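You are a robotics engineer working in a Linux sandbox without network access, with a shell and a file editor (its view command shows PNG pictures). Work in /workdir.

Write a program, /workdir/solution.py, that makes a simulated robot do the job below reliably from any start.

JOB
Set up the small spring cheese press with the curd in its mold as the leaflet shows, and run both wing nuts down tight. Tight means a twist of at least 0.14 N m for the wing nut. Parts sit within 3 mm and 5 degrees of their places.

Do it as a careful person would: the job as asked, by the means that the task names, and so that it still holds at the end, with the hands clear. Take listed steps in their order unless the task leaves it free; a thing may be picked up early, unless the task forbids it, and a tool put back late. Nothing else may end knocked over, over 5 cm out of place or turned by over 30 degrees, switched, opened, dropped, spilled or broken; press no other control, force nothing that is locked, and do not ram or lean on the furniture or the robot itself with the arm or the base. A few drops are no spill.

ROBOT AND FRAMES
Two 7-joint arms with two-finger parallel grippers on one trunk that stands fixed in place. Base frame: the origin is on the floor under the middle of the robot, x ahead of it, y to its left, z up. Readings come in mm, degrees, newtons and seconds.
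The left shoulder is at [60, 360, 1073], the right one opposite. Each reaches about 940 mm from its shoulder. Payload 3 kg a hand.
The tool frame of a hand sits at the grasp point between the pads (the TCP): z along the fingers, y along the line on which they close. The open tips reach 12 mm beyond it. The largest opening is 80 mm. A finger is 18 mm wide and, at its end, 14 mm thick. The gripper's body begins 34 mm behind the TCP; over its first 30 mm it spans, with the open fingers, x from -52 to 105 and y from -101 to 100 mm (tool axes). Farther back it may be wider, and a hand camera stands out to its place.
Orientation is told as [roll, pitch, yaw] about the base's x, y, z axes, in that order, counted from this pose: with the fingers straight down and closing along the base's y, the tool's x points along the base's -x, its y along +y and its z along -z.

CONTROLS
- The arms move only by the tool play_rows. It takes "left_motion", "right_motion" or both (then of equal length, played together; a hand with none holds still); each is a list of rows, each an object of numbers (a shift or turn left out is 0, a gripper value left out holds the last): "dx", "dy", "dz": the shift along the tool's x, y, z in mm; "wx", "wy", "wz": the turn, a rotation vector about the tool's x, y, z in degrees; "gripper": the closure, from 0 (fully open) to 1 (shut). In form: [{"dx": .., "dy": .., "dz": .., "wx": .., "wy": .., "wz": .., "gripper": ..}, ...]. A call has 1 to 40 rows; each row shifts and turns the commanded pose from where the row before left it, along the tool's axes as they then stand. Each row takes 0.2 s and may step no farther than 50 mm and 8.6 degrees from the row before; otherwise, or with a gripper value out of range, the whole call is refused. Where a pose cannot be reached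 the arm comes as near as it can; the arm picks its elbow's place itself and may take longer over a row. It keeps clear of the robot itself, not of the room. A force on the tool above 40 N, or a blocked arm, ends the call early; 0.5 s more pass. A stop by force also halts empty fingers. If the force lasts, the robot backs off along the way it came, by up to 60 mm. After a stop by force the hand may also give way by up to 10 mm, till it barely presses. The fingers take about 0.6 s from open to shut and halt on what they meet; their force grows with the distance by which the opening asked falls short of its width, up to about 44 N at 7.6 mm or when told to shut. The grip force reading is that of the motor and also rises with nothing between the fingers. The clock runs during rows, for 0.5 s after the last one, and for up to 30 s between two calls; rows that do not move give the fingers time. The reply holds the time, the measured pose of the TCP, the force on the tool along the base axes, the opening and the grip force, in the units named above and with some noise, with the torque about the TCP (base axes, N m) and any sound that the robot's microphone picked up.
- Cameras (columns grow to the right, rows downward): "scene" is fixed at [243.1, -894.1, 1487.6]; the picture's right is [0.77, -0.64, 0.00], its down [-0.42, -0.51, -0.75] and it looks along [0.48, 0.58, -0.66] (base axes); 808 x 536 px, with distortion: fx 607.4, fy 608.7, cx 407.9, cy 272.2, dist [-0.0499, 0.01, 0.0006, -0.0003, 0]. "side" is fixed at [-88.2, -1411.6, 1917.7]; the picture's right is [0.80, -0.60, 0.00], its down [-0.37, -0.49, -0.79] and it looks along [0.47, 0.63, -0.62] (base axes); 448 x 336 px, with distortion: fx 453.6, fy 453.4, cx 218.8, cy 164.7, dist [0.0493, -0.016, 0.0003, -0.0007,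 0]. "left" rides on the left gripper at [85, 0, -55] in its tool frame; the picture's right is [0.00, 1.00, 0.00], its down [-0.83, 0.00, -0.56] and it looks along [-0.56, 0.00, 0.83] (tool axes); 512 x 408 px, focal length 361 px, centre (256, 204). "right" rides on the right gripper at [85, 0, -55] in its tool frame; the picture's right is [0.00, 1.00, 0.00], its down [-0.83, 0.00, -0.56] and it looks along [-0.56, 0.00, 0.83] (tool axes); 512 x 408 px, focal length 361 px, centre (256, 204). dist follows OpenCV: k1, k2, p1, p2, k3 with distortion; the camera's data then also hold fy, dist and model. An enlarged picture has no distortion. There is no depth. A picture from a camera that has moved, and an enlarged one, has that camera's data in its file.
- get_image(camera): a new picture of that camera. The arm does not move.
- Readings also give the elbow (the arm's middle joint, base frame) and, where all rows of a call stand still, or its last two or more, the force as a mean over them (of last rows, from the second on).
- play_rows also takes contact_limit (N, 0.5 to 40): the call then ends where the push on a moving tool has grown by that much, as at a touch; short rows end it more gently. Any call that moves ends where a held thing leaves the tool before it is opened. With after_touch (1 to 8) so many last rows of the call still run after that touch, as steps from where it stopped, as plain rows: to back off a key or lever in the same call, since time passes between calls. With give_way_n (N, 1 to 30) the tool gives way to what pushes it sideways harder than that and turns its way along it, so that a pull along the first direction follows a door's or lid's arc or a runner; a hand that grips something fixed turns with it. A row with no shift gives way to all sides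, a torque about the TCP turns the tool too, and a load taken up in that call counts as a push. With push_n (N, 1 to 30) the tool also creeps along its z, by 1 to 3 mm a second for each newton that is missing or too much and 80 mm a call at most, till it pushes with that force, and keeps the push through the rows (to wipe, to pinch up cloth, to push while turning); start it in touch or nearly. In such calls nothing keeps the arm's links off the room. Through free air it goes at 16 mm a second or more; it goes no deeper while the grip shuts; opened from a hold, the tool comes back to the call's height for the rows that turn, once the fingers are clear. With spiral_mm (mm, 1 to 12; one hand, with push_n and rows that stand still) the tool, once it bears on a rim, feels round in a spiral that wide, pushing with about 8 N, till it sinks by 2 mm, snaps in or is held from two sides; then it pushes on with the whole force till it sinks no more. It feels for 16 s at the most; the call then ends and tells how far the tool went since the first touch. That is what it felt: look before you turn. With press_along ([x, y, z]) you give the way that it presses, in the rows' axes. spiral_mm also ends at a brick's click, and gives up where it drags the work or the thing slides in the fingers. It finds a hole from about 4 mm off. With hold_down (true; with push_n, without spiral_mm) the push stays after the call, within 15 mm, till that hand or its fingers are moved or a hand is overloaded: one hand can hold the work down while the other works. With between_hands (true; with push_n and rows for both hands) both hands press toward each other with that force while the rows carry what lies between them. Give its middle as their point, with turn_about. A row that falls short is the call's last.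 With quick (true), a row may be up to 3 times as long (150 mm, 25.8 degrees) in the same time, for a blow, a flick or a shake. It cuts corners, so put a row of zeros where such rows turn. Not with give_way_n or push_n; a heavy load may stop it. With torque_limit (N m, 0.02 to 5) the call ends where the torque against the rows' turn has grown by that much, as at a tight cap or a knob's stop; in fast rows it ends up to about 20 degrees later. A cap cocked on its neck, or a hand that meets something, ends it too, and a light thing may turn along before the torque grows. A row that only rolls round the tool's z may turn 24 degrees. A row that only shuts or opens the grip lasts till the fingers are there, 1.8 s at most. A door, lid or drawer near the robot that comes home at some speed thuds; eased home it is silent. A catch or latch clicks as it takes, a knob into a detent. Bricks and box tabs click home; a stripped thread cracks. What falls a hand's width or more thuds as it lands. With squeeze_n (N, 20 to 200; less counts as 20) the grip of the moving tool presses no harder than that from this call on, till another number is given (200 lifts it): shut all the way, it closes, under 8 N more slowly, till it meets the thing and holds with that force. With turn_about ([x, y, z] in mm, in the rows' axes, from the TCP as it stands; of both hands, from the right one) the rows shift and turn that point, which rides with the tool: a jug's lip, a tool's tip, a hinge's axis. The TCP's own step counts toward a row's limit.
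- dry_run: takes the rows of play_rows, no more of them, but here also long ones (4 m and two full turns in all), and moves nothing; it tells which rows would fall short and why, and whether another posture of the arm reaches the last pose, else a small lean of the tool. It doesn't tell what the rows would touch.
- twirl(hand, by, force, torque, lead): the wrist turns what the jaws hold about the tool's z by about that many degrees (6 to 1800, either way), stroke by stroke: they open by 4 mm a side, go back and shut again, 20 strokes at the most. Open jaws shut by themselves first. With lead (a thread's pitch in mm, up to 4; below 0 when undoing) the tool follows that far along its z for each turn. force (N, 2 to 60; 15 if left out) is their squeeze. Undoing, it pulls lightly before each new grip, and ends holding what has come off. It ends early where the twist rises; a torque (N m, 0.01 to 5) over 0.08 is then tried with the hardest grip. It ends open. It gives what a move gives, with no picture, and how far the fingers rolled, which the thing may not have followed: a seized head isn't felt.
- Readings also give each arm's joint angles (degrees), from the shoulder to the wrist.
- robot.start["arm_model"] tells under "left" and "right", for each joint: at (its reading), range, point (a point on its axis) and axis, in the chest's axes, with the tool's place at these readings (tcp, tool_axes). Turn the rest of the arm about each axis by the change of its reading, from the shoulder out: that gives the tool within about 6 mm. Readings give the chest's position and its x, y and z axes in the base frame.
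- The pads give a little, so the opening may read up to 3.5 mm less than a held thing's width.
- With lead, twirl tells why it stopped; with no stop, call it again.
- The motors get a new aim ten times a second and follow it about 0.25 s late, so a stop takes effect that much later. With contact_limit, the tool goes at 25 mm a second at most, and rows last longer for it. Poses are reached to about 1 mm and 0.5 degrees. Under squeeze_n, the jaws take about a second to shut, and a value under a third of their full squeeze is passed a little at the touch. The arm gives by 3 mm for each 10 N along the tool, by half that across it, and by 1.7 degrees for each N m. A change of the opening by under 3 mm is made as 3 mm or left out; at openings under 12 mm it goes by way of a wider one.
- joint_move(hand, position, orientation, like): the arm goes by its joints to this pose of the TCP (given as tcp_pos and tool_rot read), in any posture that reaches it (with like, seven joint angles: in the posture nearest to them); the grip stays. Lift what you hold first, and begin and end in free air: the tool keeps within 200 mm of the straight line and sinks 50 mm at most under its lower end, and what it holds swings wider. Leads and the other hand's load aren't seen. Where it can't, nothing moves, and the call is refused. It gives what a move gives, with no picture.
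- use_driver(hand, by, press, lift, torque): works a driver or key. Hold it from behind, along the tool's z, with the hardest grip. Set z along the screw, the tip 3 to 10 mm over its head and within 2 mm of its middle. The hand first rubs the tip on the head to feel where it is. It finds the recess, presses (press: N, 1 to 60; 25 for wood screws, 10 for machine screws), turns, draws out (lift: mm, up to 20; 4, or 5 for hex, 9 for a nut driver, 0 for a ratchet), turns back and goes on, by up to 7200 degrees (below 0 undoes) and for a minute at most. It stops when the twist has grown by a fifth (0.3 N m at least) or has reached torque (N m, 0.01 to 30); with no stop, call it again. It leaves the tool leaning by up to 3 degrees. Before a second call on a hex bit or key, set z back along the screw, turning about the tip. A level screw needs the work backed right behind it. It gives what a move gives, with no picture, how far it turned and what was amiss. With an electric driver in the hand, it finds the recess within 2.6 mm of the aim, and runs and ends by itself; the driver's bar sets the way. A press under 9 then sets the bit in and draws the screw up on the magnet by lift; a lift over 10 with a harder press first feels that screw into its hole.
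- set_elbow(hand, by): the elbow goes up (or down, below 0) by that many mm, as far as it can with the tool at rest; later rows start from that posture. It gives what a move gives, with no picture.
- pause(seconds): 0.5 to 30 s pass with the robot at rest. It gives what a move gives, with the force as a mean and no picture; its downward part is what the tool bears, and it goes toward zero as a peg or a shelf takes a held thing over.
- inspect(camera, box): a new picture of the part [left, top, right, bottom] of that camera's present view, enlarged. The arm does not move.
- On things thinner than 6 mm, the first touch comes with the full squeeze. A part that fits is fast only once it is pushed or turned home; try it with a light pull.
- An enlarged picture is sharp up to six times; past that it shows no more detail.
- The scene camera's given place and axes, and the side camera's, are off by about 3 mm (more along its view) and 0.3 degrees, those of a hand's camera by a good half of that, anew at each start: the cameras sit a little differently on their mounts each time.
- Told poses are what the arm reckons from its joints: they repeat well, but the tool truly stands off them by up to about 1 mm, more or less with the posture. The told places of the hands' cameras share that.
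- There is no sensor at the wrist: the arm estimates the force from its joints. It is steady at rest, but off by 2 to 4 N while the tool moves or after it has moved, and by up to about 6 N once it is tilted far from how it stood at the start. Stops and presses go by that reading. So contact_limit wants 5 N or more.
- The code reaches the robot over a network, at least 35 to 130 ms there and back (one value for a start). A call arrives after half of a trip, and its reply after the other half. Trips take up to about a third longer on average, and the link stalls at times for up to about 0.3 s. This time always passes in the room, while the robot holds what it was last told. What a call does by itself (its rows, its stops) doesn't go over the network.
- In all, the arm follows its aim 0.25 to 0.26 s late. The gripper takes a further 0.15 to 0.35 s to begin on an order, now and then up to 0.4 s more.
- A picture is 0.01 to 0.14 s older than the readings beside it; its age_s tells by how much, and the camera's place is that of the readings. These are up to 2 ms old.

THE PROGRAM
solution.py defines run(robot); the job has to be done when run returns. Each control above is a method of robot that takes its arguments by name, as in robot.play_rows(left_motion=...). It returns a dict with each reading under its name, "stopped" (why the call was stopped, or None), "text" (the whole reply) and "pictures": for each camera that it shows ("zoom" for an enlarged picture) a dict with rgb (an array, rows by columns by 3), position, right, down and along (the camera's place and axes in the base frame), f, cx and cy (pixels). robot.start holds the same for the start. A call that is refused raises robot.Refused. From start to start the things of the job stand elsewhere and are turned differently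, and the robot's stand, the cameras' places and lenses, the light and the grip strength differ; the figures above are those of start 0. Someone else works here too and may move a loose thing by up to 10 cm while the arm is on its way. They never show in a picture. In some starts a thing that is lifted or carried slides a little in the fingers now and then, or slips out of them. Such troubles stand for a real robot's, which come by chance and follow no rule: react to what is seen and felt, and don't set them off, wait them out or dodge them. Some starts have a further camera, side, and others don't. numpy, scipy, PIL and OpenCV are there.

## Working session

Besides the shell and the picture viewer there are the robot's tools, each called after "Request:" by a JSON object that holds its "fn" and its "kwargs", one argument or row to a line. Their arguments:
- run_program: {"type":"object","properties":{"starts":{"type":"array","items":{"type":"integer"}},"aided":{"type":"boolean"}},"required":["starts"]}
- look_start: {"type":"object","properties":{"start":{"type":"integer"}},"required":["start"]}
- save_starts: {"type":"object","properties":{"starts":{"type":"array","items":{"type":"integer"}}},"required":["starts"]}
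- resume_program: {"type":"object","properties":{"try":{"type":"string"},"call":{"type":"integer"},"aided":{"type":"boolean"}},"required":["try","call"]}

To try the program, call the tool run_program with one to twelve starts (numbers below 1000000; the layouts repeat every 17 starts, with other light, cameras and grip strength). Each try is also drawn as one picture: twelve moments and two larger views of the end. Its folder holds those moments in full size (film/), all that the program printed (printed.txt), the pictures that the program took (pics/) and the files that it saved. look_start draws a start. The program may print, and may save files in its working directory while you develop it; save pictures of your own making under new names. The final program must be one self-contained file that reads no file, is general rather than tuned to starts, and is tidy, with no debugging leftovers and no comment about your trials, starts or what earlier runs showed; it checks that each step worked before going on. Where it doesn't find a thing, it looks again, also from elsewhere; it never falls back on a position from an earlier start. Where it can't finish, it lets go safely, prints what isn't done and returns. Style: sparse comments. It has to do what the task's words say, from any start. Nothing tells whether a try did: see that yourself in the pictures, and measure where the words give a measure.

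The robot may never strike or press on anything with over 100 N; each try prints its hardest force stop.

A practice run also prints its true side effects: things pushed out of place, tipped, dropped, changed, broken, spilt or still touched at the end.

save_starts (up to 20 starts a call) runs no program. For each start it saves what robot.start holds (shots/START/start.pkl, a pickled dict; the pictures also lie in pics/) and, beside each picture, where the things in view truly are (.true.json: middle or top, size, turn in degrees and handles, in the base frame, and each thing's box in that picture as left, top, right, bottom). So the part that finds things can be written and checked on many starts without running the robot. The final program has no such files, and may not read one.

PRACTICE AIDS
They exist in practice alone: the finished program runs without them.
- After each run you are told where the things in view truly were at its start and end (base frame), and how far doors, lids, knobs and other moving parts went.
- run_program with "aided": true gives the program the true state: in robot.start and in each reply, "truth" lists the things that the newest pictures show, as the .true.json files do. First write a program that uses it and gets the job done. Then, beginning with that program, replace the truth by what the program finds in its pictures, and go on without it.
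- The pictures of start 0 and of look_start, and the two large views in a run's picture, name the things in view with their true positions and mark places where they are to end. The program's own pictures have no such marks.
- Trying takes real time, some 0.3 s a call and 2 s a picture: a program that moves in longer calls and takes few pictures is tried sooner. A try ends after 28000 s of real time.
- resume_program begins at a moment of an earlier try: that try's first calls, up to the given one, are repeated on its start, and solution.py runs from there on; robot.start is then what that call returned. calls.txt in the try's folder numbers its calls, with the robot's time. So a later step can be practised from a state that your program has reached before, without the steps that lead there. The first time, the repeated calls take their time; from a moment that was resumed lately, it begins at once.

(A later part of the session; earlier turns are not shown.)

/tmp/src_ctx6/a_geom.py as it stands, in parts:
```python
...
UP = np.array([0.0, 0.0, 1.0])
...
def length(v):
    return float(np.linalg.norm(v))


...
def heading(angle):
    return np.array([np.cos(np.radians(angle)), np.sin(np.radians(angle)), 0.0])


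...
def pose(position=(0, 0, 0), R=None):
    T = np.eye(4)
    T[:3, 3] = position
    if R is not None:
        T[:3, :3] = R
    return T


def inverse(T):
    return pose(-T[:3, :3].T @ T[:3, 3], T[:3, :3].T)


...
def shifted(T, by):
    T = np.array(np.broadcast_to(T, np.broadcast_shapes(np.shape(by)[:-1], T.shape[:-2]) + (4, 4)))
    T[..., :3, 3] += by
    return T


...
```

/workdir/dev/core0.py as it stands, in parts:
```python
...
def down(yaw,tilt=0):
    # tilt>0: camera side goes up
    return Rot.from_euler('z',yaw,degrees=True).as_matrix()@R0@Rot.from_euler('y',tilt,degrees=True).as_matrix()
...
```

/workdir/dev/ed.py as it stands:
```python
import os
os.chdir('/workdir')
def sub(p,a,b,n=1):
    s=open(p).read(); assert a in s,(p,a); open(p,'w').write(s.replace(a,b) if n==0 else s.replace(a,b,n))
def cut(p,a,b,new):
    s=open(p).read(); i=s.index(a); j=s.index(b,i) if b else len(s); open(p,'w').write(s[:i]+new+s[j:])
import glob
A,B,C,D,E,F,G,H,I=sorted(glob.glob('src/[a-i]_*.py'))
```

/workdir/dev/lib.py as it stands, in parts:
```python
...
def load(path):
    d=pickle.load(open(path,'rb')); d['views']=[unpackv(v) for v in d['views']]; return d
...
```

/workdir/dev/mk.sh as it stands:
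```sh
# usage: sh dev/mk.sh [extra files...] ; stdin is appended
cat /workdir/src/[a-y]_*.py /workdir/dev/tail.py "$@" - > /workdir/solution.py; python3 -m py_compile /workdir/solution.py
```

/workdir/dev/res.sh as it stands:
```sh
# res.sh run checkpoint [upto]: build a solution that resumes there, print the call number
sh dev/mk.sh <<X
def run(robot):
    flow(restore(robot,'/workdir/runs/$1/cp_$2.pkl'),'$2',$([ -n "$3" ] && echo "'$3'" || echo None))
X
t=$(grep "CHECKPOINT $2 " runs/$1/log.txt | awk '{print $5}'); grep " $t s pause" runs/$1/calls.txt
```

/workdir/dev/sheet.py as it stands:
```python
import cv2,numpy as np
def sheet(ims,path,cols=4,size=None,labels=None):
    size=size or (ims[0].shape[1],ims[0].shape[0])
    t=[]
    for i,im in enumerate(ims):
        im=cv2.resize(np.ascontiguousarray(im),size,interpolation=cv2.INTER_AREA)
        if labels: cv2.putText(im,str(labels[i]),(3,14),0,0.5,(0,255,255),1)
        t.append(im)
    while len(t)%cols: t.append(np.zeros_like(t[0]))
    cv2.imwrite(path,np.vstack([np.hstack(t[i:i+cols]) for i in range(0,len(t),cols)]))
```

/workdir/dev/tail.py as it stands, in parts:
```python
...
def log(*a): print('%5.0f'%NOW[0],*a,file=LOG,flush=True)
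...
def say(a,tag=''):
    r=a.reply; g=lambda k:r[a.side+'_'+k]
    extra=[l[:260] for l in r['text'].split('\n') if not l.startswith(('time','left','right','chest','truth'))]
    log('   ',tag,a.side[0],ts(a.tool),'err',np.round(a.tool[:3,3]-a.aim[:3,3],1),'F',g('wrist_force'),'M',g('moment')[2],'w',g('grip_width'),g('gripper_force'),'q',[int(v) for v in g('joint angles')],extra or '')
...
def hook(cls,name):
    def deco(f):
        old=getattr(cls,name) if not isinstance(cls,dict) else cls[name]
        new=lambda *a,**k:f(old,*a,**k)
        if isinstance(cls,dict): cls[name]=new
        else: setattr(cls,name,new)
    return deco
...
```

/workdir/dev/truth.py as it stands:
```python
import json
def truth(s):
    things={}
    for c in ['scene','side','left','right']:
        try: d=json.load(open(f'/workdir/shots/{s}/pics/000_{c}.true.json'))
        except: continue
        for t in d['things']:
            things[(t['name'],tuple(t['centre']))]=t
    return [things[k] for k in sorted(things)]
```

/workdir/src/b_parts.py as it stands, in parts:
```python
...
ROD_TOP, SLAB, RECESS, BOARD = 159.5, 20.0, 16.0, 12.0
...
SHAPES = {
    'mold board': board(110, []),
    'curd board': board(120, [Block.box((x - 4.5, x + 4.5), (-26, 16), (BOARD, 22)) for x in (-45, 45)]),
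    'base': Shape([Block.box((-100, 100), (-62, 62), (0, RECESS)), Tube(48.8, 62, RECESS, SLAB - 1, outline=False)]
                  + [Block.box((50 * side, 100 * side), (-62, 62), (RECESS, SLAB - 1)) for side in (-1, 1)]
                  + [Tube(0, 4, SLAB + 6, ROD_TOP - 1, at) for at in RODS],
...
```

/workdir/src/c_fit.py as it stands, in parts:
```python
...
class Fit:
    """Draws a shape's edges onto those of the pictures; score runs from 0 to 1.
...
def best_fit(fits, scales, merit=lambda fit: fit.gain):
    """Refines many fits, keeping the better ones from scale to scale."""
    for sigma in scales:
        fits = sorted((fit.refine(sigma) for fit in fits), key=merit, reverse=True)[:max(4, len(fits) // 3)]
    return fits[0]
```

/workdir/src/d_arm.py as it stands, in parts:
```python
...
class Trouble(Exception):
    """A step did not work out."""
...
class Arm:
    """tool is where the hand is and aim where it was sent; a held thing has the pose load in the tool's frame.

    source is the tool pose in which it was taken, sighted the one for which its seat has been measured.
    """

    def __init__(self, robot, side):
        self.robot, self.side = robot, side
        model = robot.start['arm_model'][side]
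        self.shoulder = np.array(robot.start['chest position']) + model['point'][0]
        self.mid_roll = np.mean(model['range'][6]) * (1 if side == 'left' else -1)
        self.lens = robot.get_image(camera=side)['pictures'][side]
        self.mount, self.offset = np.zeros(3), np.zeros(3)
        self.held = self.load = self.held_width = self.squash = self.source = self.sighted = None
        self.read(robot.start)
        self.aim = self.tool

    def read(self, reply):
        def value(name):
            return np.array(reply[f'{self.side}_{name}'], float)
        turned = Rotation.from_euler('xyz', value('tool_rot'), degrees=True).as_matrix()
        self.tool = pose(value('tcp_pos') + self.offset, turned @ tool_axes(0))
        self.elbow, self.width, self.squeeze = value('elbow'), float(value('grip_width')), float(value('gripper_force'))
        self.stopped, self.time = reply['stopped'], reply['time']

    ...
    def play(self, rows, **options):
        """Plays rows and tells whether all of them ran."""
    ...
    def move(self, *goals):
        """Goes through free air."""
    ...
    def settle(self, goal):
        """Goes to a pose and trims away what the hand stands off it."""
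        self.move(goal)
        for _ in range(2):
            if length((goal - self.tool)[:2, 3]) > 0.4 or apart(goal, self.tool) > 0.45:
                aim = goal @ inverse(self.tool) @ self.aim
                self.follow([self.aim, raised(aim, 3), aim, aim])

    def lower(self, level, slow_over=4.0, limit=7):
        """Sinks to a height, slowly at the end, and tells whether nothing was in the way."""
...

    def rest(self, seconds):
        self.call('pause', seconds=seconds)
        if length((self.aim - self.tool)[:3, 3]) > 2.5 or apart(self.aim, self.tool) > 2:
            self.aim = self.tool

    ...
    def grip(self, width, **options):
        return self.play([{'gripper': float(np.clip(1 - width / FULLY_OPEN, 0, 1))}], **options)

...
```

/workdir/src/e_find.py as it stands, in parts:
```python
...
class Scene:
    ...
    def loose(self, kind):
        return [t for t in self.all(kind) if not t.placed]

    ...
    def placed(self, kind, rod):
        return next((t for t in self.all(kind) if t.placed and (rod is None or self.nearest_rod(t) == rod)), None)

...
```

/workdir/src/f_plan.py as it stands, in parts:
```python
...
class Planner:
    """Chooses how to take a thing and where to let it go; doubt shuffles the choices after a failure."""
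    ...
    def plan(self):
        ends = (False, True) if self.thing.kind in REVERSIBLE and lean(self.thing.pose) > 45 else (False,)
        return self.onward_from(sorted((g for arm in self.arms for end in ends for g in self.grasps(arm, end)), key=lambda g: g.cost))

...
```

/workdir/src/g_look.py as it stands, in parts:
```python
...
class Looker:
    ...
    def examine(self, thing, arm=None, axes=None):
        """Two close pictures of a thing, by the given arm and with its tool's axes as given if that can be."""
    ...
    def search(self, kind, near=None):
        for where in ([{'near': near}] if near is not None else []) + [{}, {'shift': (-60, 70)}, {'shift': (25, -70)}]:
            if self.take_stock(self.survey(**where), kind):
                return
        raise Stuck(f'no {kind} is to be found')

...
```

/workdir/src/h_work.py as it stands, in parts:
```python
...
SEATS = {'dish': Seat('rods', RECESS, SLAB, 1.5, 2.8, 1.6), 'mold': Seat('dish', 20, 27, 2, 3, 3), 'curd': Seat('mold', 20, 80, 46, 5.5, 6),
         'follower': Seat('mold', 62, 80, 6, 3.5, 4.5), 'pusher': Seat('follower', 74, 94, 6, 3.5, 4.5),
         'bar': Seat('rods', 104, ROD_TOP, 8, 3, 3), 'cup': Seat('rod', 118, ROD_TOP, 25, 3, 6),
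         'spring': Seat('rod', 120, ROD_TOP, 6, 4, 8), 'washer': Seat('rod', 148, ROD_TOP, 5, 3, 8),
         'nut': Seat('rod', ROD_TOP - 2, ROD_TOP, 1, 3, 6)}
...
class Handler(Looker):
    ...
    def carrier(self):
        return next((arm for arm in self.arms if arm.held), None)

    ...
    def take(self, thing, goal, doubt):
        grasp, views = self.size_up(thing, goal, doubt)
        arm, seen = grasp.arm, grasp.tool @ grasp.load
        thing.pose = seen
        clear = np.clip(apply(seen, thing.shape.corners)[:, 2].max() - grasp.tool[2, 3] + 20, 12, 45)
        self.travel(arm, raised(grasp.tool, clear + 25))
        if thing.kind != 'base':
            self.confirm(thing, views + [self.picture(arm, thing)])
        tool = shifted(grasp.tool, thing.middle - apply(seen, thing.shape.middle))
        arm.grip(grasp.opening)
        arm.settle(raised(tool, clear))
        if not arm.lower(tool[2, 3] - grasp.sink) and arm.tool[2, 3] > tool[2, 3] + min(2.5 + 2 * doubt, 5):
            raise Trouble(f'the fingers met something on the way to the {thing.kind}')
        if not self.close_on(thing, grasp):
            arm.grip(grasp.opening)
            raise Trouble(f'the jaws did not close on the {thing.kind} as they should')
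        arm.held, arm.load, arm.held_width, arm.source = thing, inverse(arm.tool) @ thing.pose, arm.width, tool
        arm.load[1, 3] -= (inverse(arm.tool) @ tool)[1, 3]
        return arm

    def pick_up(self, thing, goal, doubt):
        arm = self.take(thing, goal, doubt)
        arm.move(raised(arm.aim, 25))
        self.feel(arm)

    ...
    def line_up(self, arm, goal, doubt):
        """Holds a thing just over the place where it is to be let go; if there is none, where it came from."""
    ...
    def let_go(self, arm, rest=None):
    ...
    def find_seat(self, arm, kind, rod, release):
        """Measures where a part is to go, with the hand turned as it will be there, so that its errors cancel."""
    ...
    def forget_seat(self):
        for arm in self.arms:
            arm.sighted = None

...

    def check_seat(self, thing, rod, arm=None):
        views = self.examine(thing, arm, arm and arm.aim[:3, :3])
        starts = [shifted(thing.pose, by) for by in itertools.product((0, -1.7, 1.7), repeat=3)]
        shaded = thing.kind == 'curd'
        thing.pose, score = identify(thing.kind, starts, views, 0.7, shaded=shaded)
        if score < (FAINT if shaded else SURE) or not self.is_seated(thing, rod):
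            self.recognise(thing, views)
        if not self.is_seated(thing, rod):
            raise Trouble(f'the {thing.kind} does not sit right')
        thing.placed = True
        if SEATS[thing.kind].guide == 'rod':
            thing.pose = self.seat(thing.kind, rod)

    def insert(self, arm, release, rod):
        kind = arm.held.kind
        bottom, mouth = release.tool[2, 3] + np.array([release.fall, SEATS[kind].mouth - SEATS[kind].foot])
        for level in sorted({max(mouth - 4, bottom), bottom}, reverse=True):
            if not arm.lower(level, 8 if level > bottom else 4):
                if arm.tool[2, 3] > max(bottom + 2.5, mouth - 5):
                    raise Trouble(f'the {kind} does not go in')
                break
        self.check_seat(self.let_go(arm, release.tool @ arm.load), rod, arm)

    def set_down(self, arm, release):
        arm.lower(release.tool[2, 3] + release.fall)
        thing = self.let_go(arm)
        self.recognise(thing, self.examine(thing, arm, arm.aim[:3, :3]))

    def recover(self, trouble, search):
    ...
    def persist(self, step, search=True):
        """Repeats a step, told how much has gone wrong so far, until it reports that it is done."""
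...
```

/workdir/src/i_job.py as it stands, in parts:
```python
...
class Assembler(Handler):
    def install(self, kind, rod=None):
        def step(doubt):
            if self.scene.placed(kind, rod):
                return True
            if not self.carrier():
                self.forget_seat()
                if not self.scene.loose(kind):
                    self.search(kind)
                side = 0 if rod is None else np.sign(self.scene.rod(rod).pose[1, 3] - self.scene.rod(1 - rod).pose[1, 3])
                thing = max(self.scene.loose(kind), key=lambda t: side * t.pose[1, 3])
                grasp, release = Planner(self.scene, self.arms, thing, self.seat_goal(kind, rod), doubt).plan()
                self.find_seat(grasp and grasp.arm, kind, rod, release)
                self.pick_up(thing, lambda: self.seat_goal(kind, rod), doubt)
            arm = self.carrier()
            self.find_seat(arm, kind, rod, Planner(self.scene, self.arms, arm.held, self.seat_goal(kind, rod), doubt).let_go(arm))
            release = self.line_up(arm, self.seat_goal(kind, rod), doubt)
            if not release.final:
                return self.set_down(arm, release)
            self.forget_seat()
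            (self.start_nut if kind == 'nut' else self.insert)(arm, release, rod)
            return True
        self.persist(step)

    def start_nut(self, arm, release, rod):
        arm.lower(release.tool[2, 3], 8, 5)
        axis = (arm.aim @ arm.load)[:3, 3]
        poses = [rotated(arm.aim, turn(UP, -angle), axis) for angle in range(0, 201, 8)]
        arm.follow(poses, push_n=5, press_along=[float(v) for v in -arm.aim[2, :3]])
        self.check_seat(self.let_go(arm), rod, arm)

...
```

```bash
cd /workdir; cat > dev/t13.py <<'X'
import sys; sys.path.insert(0,'/workdir/dev')
from lib import *
for f in sorted(glob.glob('runs/02[89]*/d/*seat_spring*')+glob.glob('runs/030*/d/*seat_spring*')):
    d=load(f); T=shifted(d['before'],(0,0,0)); sh=SHAPES['spring']; out=[]
    for dz in (0,4.5,9,13.5):
        fit=best_fit([Fit(sh,shifted(T,(x,y,dz)),d['views'],(2,2,1,3,3,3)) for x,y in itertools.product((0,-1.7,1.7),repeat=2)],(0.7,0.4,0.25))
        out.append('%.1f: %.2f %.2f'%(fit.pose[2,3],fit.score,fit.gain))
    print(f[5:17],f[-19:-16],' | '.join(out))
X
python3 dev/t13.py
```

```text
028_start43/ 088 865.1: 0.53 4.19 | 869.1: 0.44 3.09 | 874.0: 0.29 1.24 | 877.7: 0.25 0.48
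028_start43/ 094 866.1: 0.53 4.25 | 869.6: 0.39 2.41 | 874.8: 0.31 1.55 | 879.0: 0.24 0.47
028_start44/ 097 865.5: 0.35 1.77 | 870.9: 0.34 1.71 | 874.2: 0.47 3.94 | 878.6: 0.26 0.57
028_start44/ 104 865.6: 0.57 4.80 | 868.5: 0.47 3.19 | 873.8: 0.32 1.74 | 878.6: 0.26 0.76
028_start45/ 079 864.0: 0.51 4.26 | 868.2: 0.44 3.11 | 871.9: 0.34 1.89 | 877.8: 0.24 0.52
029_start48/ 073 864.6: 0.52 3.94 | 868.9: 0.42 2.69 | 873.0: 0.38 2.30 | 878.1: 0.28 0.84
029_start48/ 079 865.7: 0.52 4.01 | 869.3: 0.38 2.20 | 874.4: 0.28 1.12 | 879.5: 0.25 0.61
029_start49/ 072 865.5: 0.52 4.15 | 869.2: 0.37 2.19 | 873.5: 0.32 1.49 | 878.3: 0.25 0.59
029_start49/ 078 866.5: 0.38 1.63 | 870.4: 0.26 0.65 | 874.3: 0.32 1.41 | 879.8: 0.33 1.59
029_start49/ 085 866.4: 0.55 4.39 | 869.4: 0.47 3.46 | 875.2: 0.31 1.60 | 877.6: 0.30 1.04
029_start62/ 097 865.1: 0.58 4.73 | 869.3: 0.43 3.03 | 873.2: 0.31 1.68 | 878.5: 0.27 0.94
029_start62/ 103 865.3: 0.46 3.30 | 870.0: 0.48 3.64 | 874.6: 0.59 6.00 | 877.9: 0.45 3.51
030_start34/ 094 866.4: 0.36 1.77 | 870.7: 0.36 2.10 | 875.6: 0.54 4.96 | 878.0: 0.40 2.45
030_start34/ 101 866.3: 0.55 4.50 | 869.7: 0.40 2.45 | 874.5: 0.30 1.43 | 879.8: 0.25 0.62
030_start41/ 083 864.6: 0.57 4.59 | 867.3: 0.46 2.87 | 872.2: 0.30 1.38 | 877.5: 0.30 1.19
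030_start41/ 090 865.4: 0.51 3.93 | 868.7: 0.43 2.87 | 873.2: 0.30 1.31 | 879.3: 0.27 0.70
030_start47/ 072 864.5: 0.49 3.72 | 867.9: 0.38 2.18 | 873.1: 0.29 1.04 | 878.2: 0.25 0.59
030_start47/ 078 864.7: 0.52 4.10 | 868.9: 0.41 2.71 | 873.8: 0.29 1.26 | 878.3: 0.25 0.68
030_start50/ 069 865.5: 0.53 4.07 | 868.3: 0.46 3.24 | 874.1: 0.33 1.68 | 877.7: 0.26 0.69
030_start50/ 075 865.7: 0.53 4.27 | 868.9: 0.44 2.95 | 873.3: 0.29 1.10 | 879.1: 0.28 1.06
```

```bash
cd /workdir; cat > /tmp/e3.py <<'X'
exec(open('/workdir/dev/ed.py').read())
cut(H,"    def check_seat(self, thing, rod, arm=None):","        shaded = thing.kind",'''    def check_seat(self, thing, rod, arm=None):
        """Looks whether a part sits right; one that slides down a rod may have caught anywhere on the way."""
        views, seat = self.examine(thing, arm, arm and arm.aim[:3, :3]), SEATS[thing.kind]
        heights = np.r_[-1.7, 0, 1.7, np.arange(4.5, ROD_TOP - seat.foot if seat.mouth == ROD_TOP else 0, 2.5)]
        starts = [shifted(thing.pose, by) for by in itertools.product((0, -1.7, 1.7), (0, -1.7, 1.7), heights)]
''')
cut(H,"    def insert(self, arm, release, rod):","    def set_down(self",'''    def insert(self, arm, release, rod):
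        """Lowers a part onto its seat; where it catches on a rod or a rim, it feels round for the way on."""
        kind, seat = arm.held.kind, SEATS[arm.held.kind]
        bottom, mouth = release.tool[2, 3] + np.array([release.fall, seat.mouth - seat.foot])
        if mouth - 4 <= bottom or arm.lower(mouth - 4, 8):
            arm.lower(bottom)
        if seat.mouth == ROD_TOP and arm.tool[2, 3] > bottom + 3:
            width = 6 if arm.tool[2, 3] > mouth - 5 else 3
            arm.play([{}], push_n=6, spiral_mm=width, press_along=arm.down())
        if arm.tool[2, 3] > max(bottom + 2.5, mouth - 5):
            arm.misses += 1
            raise Trouble(f'the {kind} does not go in')
        self.check_seat(self.let_go(arm, release.tool @ arm.load), rod, arm)

''')
sub(D,"    def rest(self, seconds):",'''    def down(self):
        return [float(v) for v in -self.aim[2, :3]]

    def rest(self, seconds):''')
sub(D,"self.source = self.sighted = None","self.source = self.sighted = self.misses = None")
sub(D,"the one for which its seat has been measured.","the one for which its seat has been measured,\n    and misses tells how often it has failed to go in with this grip.")
sub(H,"        arm.load[1, 3] -= (inverse(arm.tool) @ tool)[1, 3]\n","        arm.load[1, 3] -= (inverse(arm.tool) @ tool)[1, 3]\n        arm.misses = 0\n")
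sub(I,"press_along=[float(v) for v in -arm.aim[2, :3]])","press_along=arm.down())")
cut(I,"    def install(self, kind, rod=None):","    def start_nut(",'''    def choose(self, kind, rod):
        """The part for a seat: one that is caught over it, else the one on that side of the table."""
        if not self.scene.loose(kind):
            self.search(kind)
        seat = self.seat(kind, rod)
        side = 0 if rod is None else np.sign(seat[1, 3] - self.seat(kind, 1 - rod)[1, 3])
        return max(self.scene.loose(kind), key=lambda t: (length((t.pose - seat)[:2, 3]) < 10, side * t.pose[1, 3]))

    def install(self, kind, rod=None):
        goal = functools.partial(self.seat_goal, kind, rod)

        def step(doubt):
            if self.scene.placed(kind, rod):
                return True
            if not self.carrier():
                self.forget_seat()
                thing = self.choose(kind, rod)
                grasp, release = Planner(self.scene, self.arms, thing, goal(), doubt).plan()
                self.find_seat(grasp and grasp.arm, kind, rod, release)
                self.pick_up(thing, goal, doubt)
            arm = self.carrier()
            if arm.misses > 1:
                return self.set_down(arm, self.line_up(arm, None, doubt))
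            self.find_seat(arm, kind, rod, Planner(self.scene, self.arms, arm.held, goal(), doubt).let_go(arm))
            release = self.line_up(arm, goal(), doubt)
            if not release.final:
                return self.set_down(arm, release)
            self.forget_seat()
            (self.start_nut if kind == 'nut' else self.insert)(arm, release, rod)
            return True
        self.persist(step)

''')
X
python3 /tmp/e3.py
cat >> dev/tail.py <<'X'
@hook(Arm,'play')
def _(old,a,rows,**k):
    T=a.tool; r=old(a,rows,**k)
    if 'spiral_mm' in k: say(a,'SPIRAL %s'%np.round((a.tool-T)[:3,3],1))
    return r
X
cat > dev/bias.py <<'X'
BIAS={'bar':[(1.5,0.3)],'cup':[(3.5,0),(0,-3)],'spring':[(2.1,0),(-3,3)],'washer':[(-3,0),(2,3)]}
@hook(Handler,'insert')
def _(old,w,arm,release,rod):
    todo=BIAS.get(arm.held.kind)
    if todo:
        b=todo.pop(0); log('BIAS',b); arm.settle(shifted(arm.aim,(*b,0)))
    return old(w,arm,release,rod)
X
sed -i 's#^sh dev/mk.sh <<X#sh dev/mk.sh $EXTRA <<X#' dev/res.sh
EXTRA=dev/bias.py sh dev/res.sh 030_start50 pusher
```

```text
400 489.3 s pause
```

Request:
{"fn": "resume_program", "kwargs": {
  "try": "030_start50",
  "call": 400
}}

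```text
start 50: the program ran to its end; ended at 836 s after 284 calls; force stops 0; side effects: none; picture: runs/031_start50/film.png
truly, at the start (base frame, mm): spring press base middle [823.0, -140.0, 825.0], turned 73.0 degrees; whey dish middle [745.0, 203.0, 768.0], turned -2.0 degrees; cheese mold middle [800.0, 65.0, 787.0], turned -90.0 degrees; drained curd middle [839.0, -335.0, 778.0], turned -90.0 degrees; maple follower middle [810.0, -431.0, 773.0], turned -178.0 degrees; walnut pusher middle [869.0, -511.0, 772.0], turned 19.0 degrees; oak crossbar middle [755.0, -415.0, 774.0], turned -90.0 degrees; spring cup middle [640.0, 149.0, 756.0], turned -146.0 degrees; press spring middle [651.0, 214.0, 771.0], turned -138.0 degrees; wide washer middle [685.0, 105.0, 766.0], turned -90.0 degrees; spring cup middle [808.0, -525.0, 762.0], turned 32.0 degrees; press spring middle [630.0, -408.0, 759.0], turned -25.0 degrees; wide washer middle [685.0, -445.0, 766.0], turned -90.0 degrees; wing nut middle [667.0, -7.0, 754.0], turned 148.0 degrees; wing nut middle [650.0, -493.0, 764.0], turned 109.0 degrees; curd board middle [760.0, -415.0, 758.0], turned -90.0 degrees
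truly, at the end (base frame, mm): spring press base middle [680.0, -149.0, 825.0], turned 28.0 degrees; whey dish middle [679.0, -147.0, 772.0], turned -4.0 degrees; cheese mold middle [679.0, -147.0, 795.0], turned -92.0 degrees; drained curd middle [677.0, -148.0, 786.0], turned -94.0 degrees; maple follower middle [678.0, -147.0, 823.0], turned -180.0 degrees; walnut pusher middle [678.0, -147.0, 834.0], turned 81.0 degrees; oak crossbar middle [681.0, -149.0, 858.0], turned -152.0 degrees; spring cup middle [640.0, 149.0, 756.0], turned -146.0 degrees; press spring middle [651.0, 214.0, 771.0], turned -138.0 degrees; wide washer middle [685.0, 105.0, 766.0], turned -90.0 degrees; spring cup middle [625.0, -176.0, 872.0], turned 72.0 degrees; press spring middle [630.0, -408.0, 759.0], turned -25.0 degrees; wide washer middle [685.0, -445.0, 766.0], turned -90.0 degrees; wing nut middle [675.0, -44.0, 755.0], turned 134.0 degrees; wing nut middle [650.0, -493.0, 764.0], turned 109.0 degrees
trying again: the cup is not where it was
              ~^^^^^^^^^^^^
  File "solution.py", line 2090, in _
    log('SEARCH',kind,near); return old(w,kind,near)
                                    ~~~^^^^^^^^^^^^^
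  File "solution.py", line 1517, in search
    raise Stuck(f'no {kind} is to be found')
<run_path>.Stuck: no cup is to be found

real 668 sim 836 cpu 35 rss 394
```

```bash
cd /workdir; grep -v "no reach\|elbow\|  plan" runs/031_start50/log.txt | cut -c1-420 | head -60
```

```text
    0 == bar
  494   guide #1 rod 0.63 [ 618.9 -182.6  905.1] y23 l0.2 moved [1.16 0.14 0.11] 
  498   guide #2 rod 0.65 [ 757.4 -124.5  904.8] y23 l0.2 moved [ 1.4  -0.07 -0.18] 
  503   recognise #3 bar 0.59 [ 754.9 -416.4  768. ] y-90 l0.5 mid [ 754.9 -416.4  774.5] moved [ 0.  -0.7 -2.6]
  506   confirm moved [-0.06  0.49 -0.93]
  507     grip 46.0 r [ 753.7 -416.7  826.3] y90 s0.4 err [-1.1 -0.2 -0.3] F [-1.0, 0.1, 1.3] M -0.05 w 46.0 0.1 q [-15, 44, 13, 91, -12, 45, -87] 
  512     lowered True -0.0 over the level F [-0.7  1.1  1.9]
  513     grip 0.0 r [ 755.1 -416.1  780.1] y90 s0.6 err [-0.9 -0.2 -0. ] F [-0.4, 1.2, 2.0] M 0.09 w 31.7 27.5 q [-14, 49, 11, 89, -14, 41, -86] 
  515   feel #5 bar 0.70 shift [-0.53 -0.   -0.04] turn [ 0.1  0.1 -0. ] w 31.7 27.3
  523   feel #6 bar 0.70 shift [-0.05 -0.08 -0.18] turn [ 0.3 -0.2  0. ] w 31.7 26.9
  524 BIAS (1.5, 0.3)
  530     lowered True -0.2 over the level F [-3.1  0.5  0.3]
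  534     lowered True 0.6 over the level F [-2.1  0.6  0.9]
  535     grip 40.7 r [ 688.6 -154.1  863.1] y23 s0.4 err [-0.7 -0.3  0.6] F [-2.0, 0.4, 1.5] M 0.17 w 40.7 0.0 q [14, 34, 3, 101, -2, 44, -3] 
  541   seatfit #7 bar 0.54 [ 688.5 -154.4  849.5] y-157 l0.2
  541   seated True bar [ 0.33 -0.83  0.08] lean 0.2
  545 CHECKPOINT bar time 545.4 real 421
  545 == cup0
  549   guide #8 rod 0.69 [ 619.  -182.7  905.1] y23 l0.1 moved [ 0.03 -0.13  0.12] 
  554   recognise #9 cup 0.84 [ 807.5 -525.6  757.7] y-0 l0.3 mid [ 807.5 -525.6  763.2] moved [-0.2  0.3 -1.3]
  557   confirm moved [ 0.01 -0.01 -0.05]
  558     grip 39.0 r [ 805.9 -525.7  813.7] y30 s3.5 err [-1.2  0.1 -0.1] F [-1.7, -1.0, 2.3] M -0.07 w 39.6 0.2 q [-13, 56, 0, 70, 2, 50, -44] 
  564     lowered True -0.4 over the level F [-1.1  0.2  1.2]
  566     grip 0.0 r [ 806.6 -525.5  770.3] y30 s3.5 err [-1.  -0.3 -0.4] F [-1.1, 0.1, 1.1] M 0.14 w 24.6 16.2 q [-13, 61, 0, 67, 2, 48, -44] 
  567   feel #11 cup 0.87 shift [-0.23 -0.03 -0.02] turn [ 0.  0. -0.] w 24.6 16.2
  576   feel #12 cup 0.85 shift [-0.05 -0.01  0.04] turn [ 0.1 -0.1 -0. ] w 24.6 16.6
  579 BIAS (3.5, 0)
  584     lowered False 3.2 over the level F [ 0.1 -0.3  6.3]
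  598     STOP r [ 624.5 -177.1  878.8] y23 s3.7 err [  1.9   5.2 -35.1] F [-0.3, 0.0, 2.9] M 0.07 w 22.9 14.1 q [13, 21, 4, 120, -1, 33, -3] ['the right tool went since the first touch: [1.6, 4.9, -37.9]', 'stopped in row 1 (right hand): it sank and bears again, or is held from two sides; the commanded pose is now the measured one']
  598     TURN 0 sank 38.1 M 0.07 F [-0.3  0.   2.9] w 22.9 14.1 stopped in row 1 (right hand): it sank and bears again, or is held from two sides; the com
  598     SPIRAL [  1.7   4.9 -38.1] r [ 624.5 -177.1  878.8] y23 s3.7 err [0. 0. 0.] F [-0.3, 0.0, 2.9] M 0.07 w 22.9 14.1 q [13, 21, 4, 120, -1, 33, -3] ['the right tool went since the first touch: [1.6, 4.9, -37.9]', 'stopped in row 1 (right hand): it sank and bears again, or is held from two sides; the commanded pose is now the measured one']
  599     grip 31.9 r [ 624.4 -177.2  878.7] y23 s3.7 err [-0.1 -0.1 -0.1] F [-0.4, -0.2, 1.9] M 0.06 w 31.9 0.0 q [13, 21, 4, 120, -1, 33, -3] 
  607   seatfit #13 cup 0.10 [ 620.9 -180.4  862.2] y-7 l1.1
  607   recognise #14 cup 0.17 [ 624.9 -176.6  861.7] y-8 l20.3 mid [ 625.3 -174.7  866.9] moved [ 4.4  5.6 -0.9]
  607   seated False cup [ 1.91  2.27 -1.34] lean 1.1
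  607 TROUBLE the cup is not where it was
  620   seatfit #15 cup 0.11 [ 621.4 -180.4  865.6] y23 l1.3
  620   recognise #16 cup 0.12 [ 623.3 -178.3  865.7] y22 l5.6 mid [ 622.9 -178.6  871.2] moved [1.7 1.8 0.1]
  620   seated False cup [2.32 2.32 2.01] lean 1.3
  620 SEARCH cup [ 620.94 -180.4   862.25]
  653   recognise #17 cup 0.02 [ 598.  -188.3  781.3] y115 l103.0 mid [ 602.8 -186.1  780.1] moved [ 3.5 -7.1  0.2]
  707   recognise #18 cup 0.02 [ 609.4 -177.8  775.5] y5 l47.1 mid [ 609.9 -181.8  779.2] moved [ 9.  -2.2  0.8]
  816   recognise #19 cup 0.03 [ 587.5 -214.2  758.3] y119 l92.5 mid [ 592.3 -211.5  758.1] moved [ 2.3 -1.9  4.1]
  829   recognise #20 cup 0.01 [ 616.2 -143.   778.3] y-66 l88.0 mid [ 611.2 -145.2  778.4] moved [9.1 1.3 1.5]
  829 Traceback (most recent call last):
  File "solution.py", line 2168, in flow
    log('==',n); f(w); checkpoint(w,n)
                 ~^^^
  File "solution.py", line 2163, in <lambda>
    STEPS+=[(k+str(r),lambda w,k=k,r=r:w.install(k,r)) for k in ('cup','spring','washer','nut') for r in (0,1)]+[('tight%d'%r,lambda w,r=r:w.tighten(r)) for r in (0,1)]
                                       ~~~~~~~~~^^^^^
  File "solution.py", line 1860, in install
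    self.persist(step)
    ~~~~~~~~~~~~^^^^^^
  File "solution.py", line 1813, in persist
    self.recover(trouble, search)
    ~~~~~~~~~~~~^^^^^^^^^^^^^^^^^
  File "solution.py", line 2049, in <lambda>
    new=lambda *a,**k:f(old,*a,**k)
                      ~^^^^^^^^^^^^
```

View /workdir/runs/031_start50/film.png

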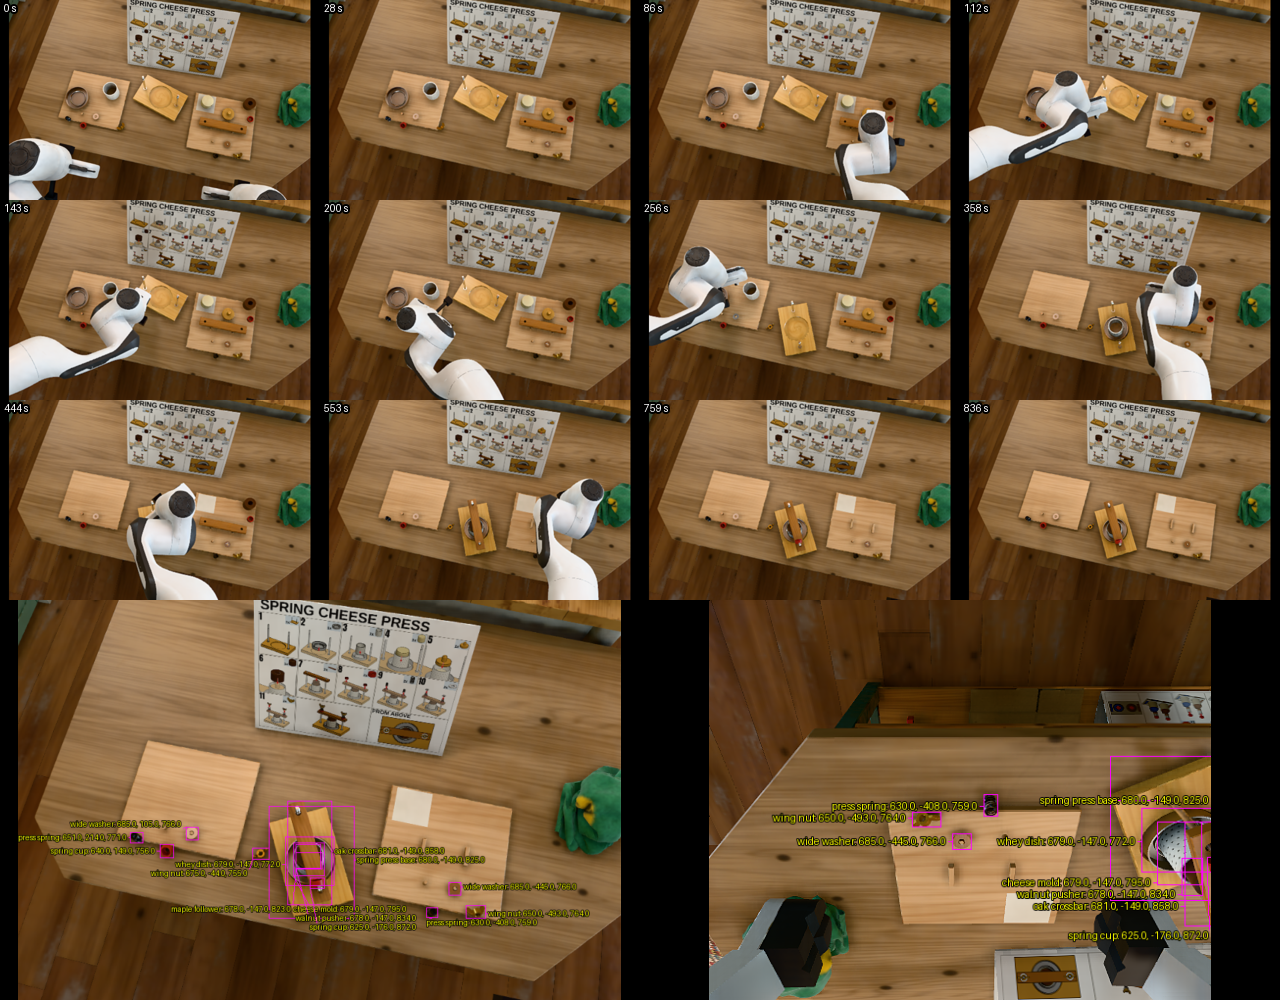

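```bash
cd /workdir; cat > /tmp/e4.py <<'X'
exec(open('/workdir/dev/ed.py').read())
cut(H,"    def insert(self, arm, release, rod):","    def set_down(self",'''    def thread_down(self, arm, level):
        """Lowers a part along the rods; where it catches on a ledge or a rim, it is tried a little to each side."""
        line = arm.aim
        for side in (0, 120, 240, 60, 180, 300):
            if arm.lower(level) or arm.tool[2, 3] < level + 3:
                return
            arm.move(shifted(line, 1.4 * heading(side) + (arm.aim[2, 3] + 3 - line[2, 3]) * UP))
        arm.lower(level)

    def insert(self, arm, release, rod):
        kind, seat = arm.held.kind, SEATS[arm.held.kind]
        bottom, mouth = release.tool[2, 3] + np.array([release.fall, seat.mouth - seat.foot])
        if mouth - 4 <= bottom or arm.lower(mouth - 4, 8):
            (self.thread_down if seat.mouth == ROD_TOP else Arm.lower)(arm, bottom)
        if arm.tool[2, 3] > max(bottom + 2.5, mouth - 5):
            arm.misses += 1
            raise Trouble(f'the {kind} does not go in')
        self.check_seat(self.let_go(arm, release.tool @ arm.load), rod, arm)

''')
cut(D,"    def down(self):","    def rest(self, seconds):","")
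sub(I,"press_along=arm.down())","press_along=[float(v) for v in -arm.aim[2, :3]])")
X
python3 /tmp/e4.py
cat > dev/bias.py <<'X'
BIAS={'bar':[(0.6,-1.6)],'cup':[(3.5,0),(0,0),(0,-1.6)],'spring':[(2.4,0),(-1.6,1.6)],'washer':[(-3,0),(-3,0),(0,0),(1,1)]}
@hook(Handler,'insert')
def _(old,w,arm,release,rod):
    todo=BIAS.get(arm.held.kind)
    if todo:
        b=todo.pop(0); log('BIAS',b); arm.settle(shifted(arm.aim,(*b,0)))
    return old(w,arm,release,rod)
X
EXTRA=dev/bias.py sh dev/res.sh 030_start50 pusher
```

```text
400 489.3 s pause
```

Request:
{"fn": "resume_program", "kwargs": {
  "try": "030_start50",
  "call": 400
}}

```text
start 50: the program ran to its end; ended at 1340 s after 669 calls; force stops 0; side effects: none; picture: runs/032_start50/film.png
truly, at the start (base frame, mm): spring press base middle [823.0, -140.0, 825.0], turned 73.0 degrees; whey dish middle [745.0, 203.0, 768.0], turned -2.0 degrees; cheese mold middle [800.0, 65.0, 787.0], turned -90.0 degrees; drained curd middle [839.0, -335.0, 778.0], turned -90.0 degrees; maple follower middle [810.0, -431.0, 773.0], turned -178.0 degrees; walnut pusher middle [869.0, -511.0, 772.0], turned 19.0 degrees; oak crossbar middle [755.0, -415.0, 774.0], turned -90.0 degrees; spring cup middle [640.0, 149.0, 756.0], turned -146.0 degrees; press spring middle [651.0, 214.0, 771.0], turned -138.0 degrees; wide washer middle [685.0, 105.0, 766.0], turned -90.0 degrees; spring cup middle [808.0, -525.0, 762.0], turned 32.0 degrees; press spring middle [630.0, -408.0, 759.0], turned -25.0 degrees; wide washer middle [685.0, -445.0, 766.0], turned -90.0 degrees; wing nut middle [667.0, -7.0, 754.0], turned 148.0 degrees; wing nut middle [650.0, -493.0, 764.0], turned 109.0 degrees; curd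 board middle [760.0, -415.0, 758.0], turned -90.0 degrees
truly, at the end (base frame, mm): spring press base middle [688.0, -153.0, 825.0], turned 23.0 degrees; whey dish middle [687.0, -152.0, 772.0], turned -9.0 degrees; cheese mold middle [686.0, -151.0, 795.0], turned -97.0 degrees; maple follower middle [686.0, -151.0, 823.0], turned 175.0 degrees; walnut pusher middle [686.0, -151.0, 834.0], turned 76.0 degrees; oak crossbar middle [688.0, -152.0, 856.0], turned -157.0 degrees; spring cup middle [757.0, -123.0, 868.0], turned 167.0 degrees; press spring middle [756.0, -123.0, 880.0], turned -144.0 degrees; wide washer middle [756.0, -124.0, 895.0], turned -90.0 degrees; spring cup middle [619.0, -182.0, 868.0], turned 25.0 degrees; press spring middle [617.0, -182.0, 880.0], turned -13.0 degrees; wide washer middle [619.0, -181.0, 895.0], turned 166.0 degrees; wing nut middle [675.0, -44.0, 755.0], turned 134.0 degrees; wing nut middle [619.0, -182.0, 914.0], turned 47.0 degrees
trying again: the cup does not go in
trying again: the washer does not go in
trying again: the washer does not go in
trying again: stopped in row 17 (right hand): the held thing left the tool; the commanded pose is now the measured one
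trying again: the washer does not go in
trying again: no hand can take the nut where it lies
trying again: no hand can take the nut where it lies
trying again: no hand can take the nut where it lies
trying again: no hand can take the nut where it lies
trying again: no hand can take the nut where it lies
trying again: no hand can take the nut where it lies
trying again: no hand can take the nut where it lies
trying again: no hand can take the nut where it lies
,1)]
                                       ~~~~~~~~~^^^^^
  File "solution.py", line 1862, in install
    self.persist(step)
    ~~~~~~~~~~~~^^^^^^
  File "solution.py", line 1822, in persist
    raise Stuck(trouble or 'there is no headway')
<run_path>.Stuck: no hand can take the nut where it lies

real 1122 sim 1340 cpu 143 rss 317
```

```bash
cd /workdir; grep "==\|BIAS\|lowered\|TROUBLE\|seatfit\|SHOVE\|SEARCH" runs/032_start50/log.txt | cut -c1-110 | head -75; awk '/== nut0/{f=1} f' runs/032_start50/log.txt | grep "plan\|recog\|grip 0\|feel" | cut -c1-190 | head -32
```

```text
    0 == bar
  513     lowered True -0.3 over the level F [-2.   0.4  1.8]
  526 BIAS (0.6, -1.6)
  531     lowered True 0.3 over the level F [-1.1  0.3  1.3]
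  533     lowered False 24.4 over the level F [-2.5  0.5  2.8]
  536     lowered False 24.4 over the level F [-2.   2.8  0.6]
  539     lowered True -0.1 over the level F [-0.9  0.2  2.1]
  547   seatfit #7 bar 0.54 [ 686.7 -153.9  850. ] y-157 l0.2
  551 == cup0
  568     lowered True -0.5 over the level F [-1.8 -1.   1.5]
  582 BIAS (3.5, 0)
  587     lowered False 3.7 over the level F [-0.2  0.1  1.7]
  587 TROUBLE the cup does not go in
  603 BIAS (0, 0)
  608     lowered True -0.5 over the level F [-1.5  0.   0.5]
  611     lowered True -0.2 over the level F [-0.8  0.3  2.2]
  619   seatfit #16 cup 0.73 [ 618.7 -182.5  863.5] y-7 l0.3
  624 == cup1
  647     lowered True -0.6 over the level F [-1.6  0.3  1.1]
  662 BIAS (0, -1.6)
  668     lowered True -0.5 over the level F [-2.2  0.4  1.4]
  671     lowered True 0.5 over the level F [-2.9  2.5  1.5]
  680   seatfit #22 cup 0.71 [ 757.6 -125.2  863.4] y-142 l0.3
  684 == spring0
  705     lowered True 0.4 over the level F [-1.5 -0.1  0.6]
  719 BIAS (2.4, 0)
  724     lowered True 0.2 over the level F [0.1 0.1 2.3]
  727     lowered False 9.0 over the level F [-1.1  0.   1.3]
  729     lowered False 8.8 over the level F [-1.6 -0.1  1.2]
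  732     lowered False 8.7 over the level F [-1.5  0.1  2.1]
  735     lowered True -0.0 over the level F [-1.2  0.1  1.3]
  742   seatfit #28 spring 0.37 [ 617.5 -183.3  866.5] y-7 l0.4
  746 == spring1
  766     lowered True 0.3 over the level F [-1.1  1.5  1.6]
  782 BIAS (-1.6, 1.6)
  788     lowered True 0.4 over the level F [-0.5 -0.8  1.4]
  790     lowered False 10.2 over the level F [-1.6  0.6  0.7]
  793     lowered True 0.6 over the level F [-1.   0.5  2. ]
  800   seatfit #34 spring 0.36 [ 756.  -123.6  865.6] y-7 l0.3
  804 == washer0
  831     lowered True -0.2 over the level F [-0.9  0.7  2.4]
  845 BIAS (-3, 0)
  851     lowered False 3.3 over the level F [-1.1  0.8  2.8]
  851 TROUBLE the washer does not go in
  866 BIAS (-3, 0)
  872     lowered False 4.1 over the level F [-1.5  1.3  1.8]
  872 TROUBLE the washer does not go in
  893     lowered True 0.1 over the level F [-2.1 -0.2  1.7]
  920     lowered True 0.8 over the level F [-1.9  0.9  3.7]
  929 TROUBLE stopped in row 17 (right hand): the held thing left the tool; the commanded pose is now the meas
  936 SEARCH washer [ 658.47 -268.33  745.11]
  975     lowered True 1.9 over the level F [-2.3  0.4  6.5]
  986 BIAS (0, 0)
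  991     lowered True 0.0 over the level F [-1.1 -2.2  2.2]
  992     lowered True 0.7 over the level F [ 0.5 -3.2  3.9]
 1000   seatfit #56 washer 0.81 [ 619.  -181.6  893.9] y38 l0.3
 1001 == washer1
 1019     lowered True -0.2 over the level F [-0.2  1.3  0.9]
 1034 BIAS (1, 1)
 1039     lowered False 3.1 over the level F [-2.3 -1.   5.4]
 1039 TROUBLE the washer does not go in
 1054     lowered True -0.1 over the level F [-0.5  1.   1.4]
 1056     lowered True 0.4 over the level F [-0.8  0.1  1. ]
 1064   seatfit #65 washer 0.83 [ 756.4 -124.2  893.7] y-7 l0.1
 1065 == nut0
 1092     lowered True -0.2 over the level F [-1.  -0.2  1.5]
 1107     lowered True 0.0 over the level F [-0.2  1.1  1.2]
 1139     lowered True 1.3 over the level F [-1.1  0.2  2.2]
 1158     lowered True 0.6 over the level F [-1.3  1.3  0.9]
 1192     lowered True 0.2 over the level F [-0.8 -0.3  1.6]
 1209     lowered False 1.7 over the level F [-0.7  0.6  0.8]
 1222   seatfit #81 nut 0.54 [ 618.4 -182.7  904.1] y46 l0.4
 1226 == nut1
 1237   SHOVE nut None 0.2s
 1237 TROUBLE no hand can take the nut where it lies
 1065   plan nut n44 right grasp 2.3 [ 652.1 -493.3  771.6] y19 s13.1 open 52 -> stage 1.2 [ 679.3 -492.5  773. ] y120 s16.0 fall 0.0 lean 96 2.5s
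 1065   plan nut n44 right grasp 2.3 [ 652.1 -493.3  771.6] y19 s13.1 open 52 -> stage 1.2 [ 679.3 -492.5  773. ] y120 s16.0 fall 0.0 lean 96 2.6s
 1079   recognise #66 nut 0.61 [ 641.6 -496.9  771.6] y109 l125.6 mid [ 649.5 -494.2  765.6] moved [-0.3  0.   0.1]
 1079   plan nut n44 right grasp 0.5 [ 651.9 -493.3  771.6] y19 s13.6 open 52 -> stage 1.2 [ 679.3 -492.5  773. ] y120 s16.0 fall 0.0 lean 96 2.8s
 1094     grip 0.0 r [ 651.5 -492.7  771.5] y20 s13.6 err [-0.9  0.4 -0.6] F [-1.1, -0.4, 1.5] M 0.14 w 38.1 16.1 q [0, 42, -12, 102, 3, 47, -31] 
 1095   feel #68 nut 0.78 shift [0.15 0.03 0.29] turn [ 0.4 -0.3 -0.5] w 38.1 16.1
 1095   plan nut n1 right grasp 0.0 [ 652.1 -492.5  796.6] y20 s13.6 open 0 -> stage 1.2 [ 679.2 -492.4  773. ] y120 s16.0 fall 0.0 lean 96 0.7s
 1095   plan nut n1 right grasp 0.0 [ 652.1 -492.5  796.6] y20 s13.6 open 0 -> stage 1.2 [ 679.2 -492.4  773. ] y120 s16.0 fall 0.0 lean 96 0.9s
 1104   feel #69 nut 0.76 shift [-0.02  0.02 -0.01] turn [-0.3 -0.2  0. ] w 38.1 16.0
 1115   recognise #70 nut 0.69 [ 682.  -502.9  766.1] y-149 l90.8 mid [ 676.8 -494.   766. ] moved [-1.9 -2.2 -0.6]
 1115   plan nut n102 right grasp 3.9 [ 674.8 -490.6  772.6] y120 s26.8 open 52 -> stage 2.9 [ 676.3 -494.4  778.1] y45 s32.0 fall 0.0 lean 32 3.2s
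 1115   plan nut n102 right grasp 3.9 [ 674.8 -490.6  772.6] y120 s26.8 open 52 -> stage 2.9 [ 676.3 -494.4  778.1] y45 s32.0 fall 0.0 lean 32 3.0s
 1128   recognise #71 nut 0.70 [ 681.8 -503.   766.2] y-149 l91.2 mid [ 676.6 -494.1  766. ] moved [-0.2 -0.1 -0. ]
 1128   plan nut n100 right grasp 3.9 [ 674.6 -490.6  772.6] y120 s27.2 open 52 -> stage 2.9 [ 679.8 -495.4  778.1] y105 s32.0 fall 0.0 lean 32 2.5s
 1141     grip 0.0 r [ 674.2 -490.4  772.1] y120 s27.2 err [-0.4  0.1  0.8] F [-1.1, 0.4, 2.6] M 0.01 w 36.7 15.5 q [0, 39, -12, 114, -53, 16, -78] 
 1143   feel #73 nut 0.77 shift [-0.11 -0.05 -0.06] turn [-0.1  0.2  0.1] w 36.7 16.3
 1143   plan nut n1 right grasp 0.0 [ 674.3 -490.4  796.5] y120 s27.1 open 0 -> stage 2.8 [ 677.1 -494.7  778.2] y60 s32.0 fall 0.0 lean 31 1.5s
 1143   plan nut n1 right grasp 0.0 [ 674.3 -490.4  796.5] y120 s27.1 open 0 -> stage 2.8 [ 677.1 -494.7  778.2] y60 s32.0 fall 0.0 lean 31 1.5s
 1153   feel #74 nut 0.75 shift [-0.11  0.03  0.13] turn [-0.3  0.1 -0.4] w 36.7 16.0
 1167   recognise #75 nut 0.71 [ 675.3 -496.7  757.4] y129 l0.4 mid [ 675.2 -496.7  767.7] moved [-3.8 -4.7 -4.3]
 1167   plan nut n44 right grasp 0.6 [ 675.2 -496.7  774.4] y39 s0.4 open 52 -> final 0.7 [ 619.  -182.6  919.8] y158 s0.0 fall 0.0 lean 0 0.1s
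 1175   plan nut n44 right grasp 2.0 [ 675.2 -496.7  774.4] y39 s0.4 open 52 -> final 0.3 [ 618.9 -182.3  920. ] y158 s0.0 fall 0.0 lean 0 0.1s
 1183   recognise #77 nut 0.69 [ 675.2 -497.5  757.6] y130 l0.6 mid [ 675.2 -497.6  767.9] moved [-0.1 -0.9  0.2]
 1183   plan nut n45 right grasp 0.5 [ 675.1 -497.6  774.6] y40 s0.6 open 52 -> final 0.2 [ 618.9 -182.3  920. ] y158 s0.0 fall 0.0 lean 0 0.1s
 1194     grip 0.0 r [ 675.3 -496.5  774.6] y40 s0.8 err [0.6 1.3 1.5] F [-1.6, 0.1, 1.9] M 0.01 w 37.8 16.0 q [-9, 40, -3, 107, 5, 32, -56] 
 1196   feel #79 nut 0.80 shift [-0.43 -0.03 -0.23] turn [ 0.1 -0.   0.4] w 37.8 15.8
 1196   plan nut n1 right grasp 0.0 [ 675.4 -496.8  798.9] y40 s0.8 open 0 -> final 0.5 [ 618.5 -182.2  919.9] y158 s0.5 fall 0.0 lean 0 0.1s
 1196   plan nut n1 right grasp 0.0 [ 675.4 -496.8  798.9] y40 s0.8 open 0 -> final 0.5 [ 618.5 -182.2  919.9] y158 s0.5 fall 0.0 lean 0 0.1s
 1205   feel #80 nut 0.75 shift [ 0.04  0.03 -0.09] turn [-0.7  0.3 -0.6] w 37.8 16.1
 1226   plan nut n0 none 0.0s
 1226   plan nut n0 none 0.0s
 1237   recognise #82 nut 0.61 [675.2 -44.8 745.8] y134 l0.5 mid [675.2 -44.7 756.1] moved [0.1 0.1 0.2]
```

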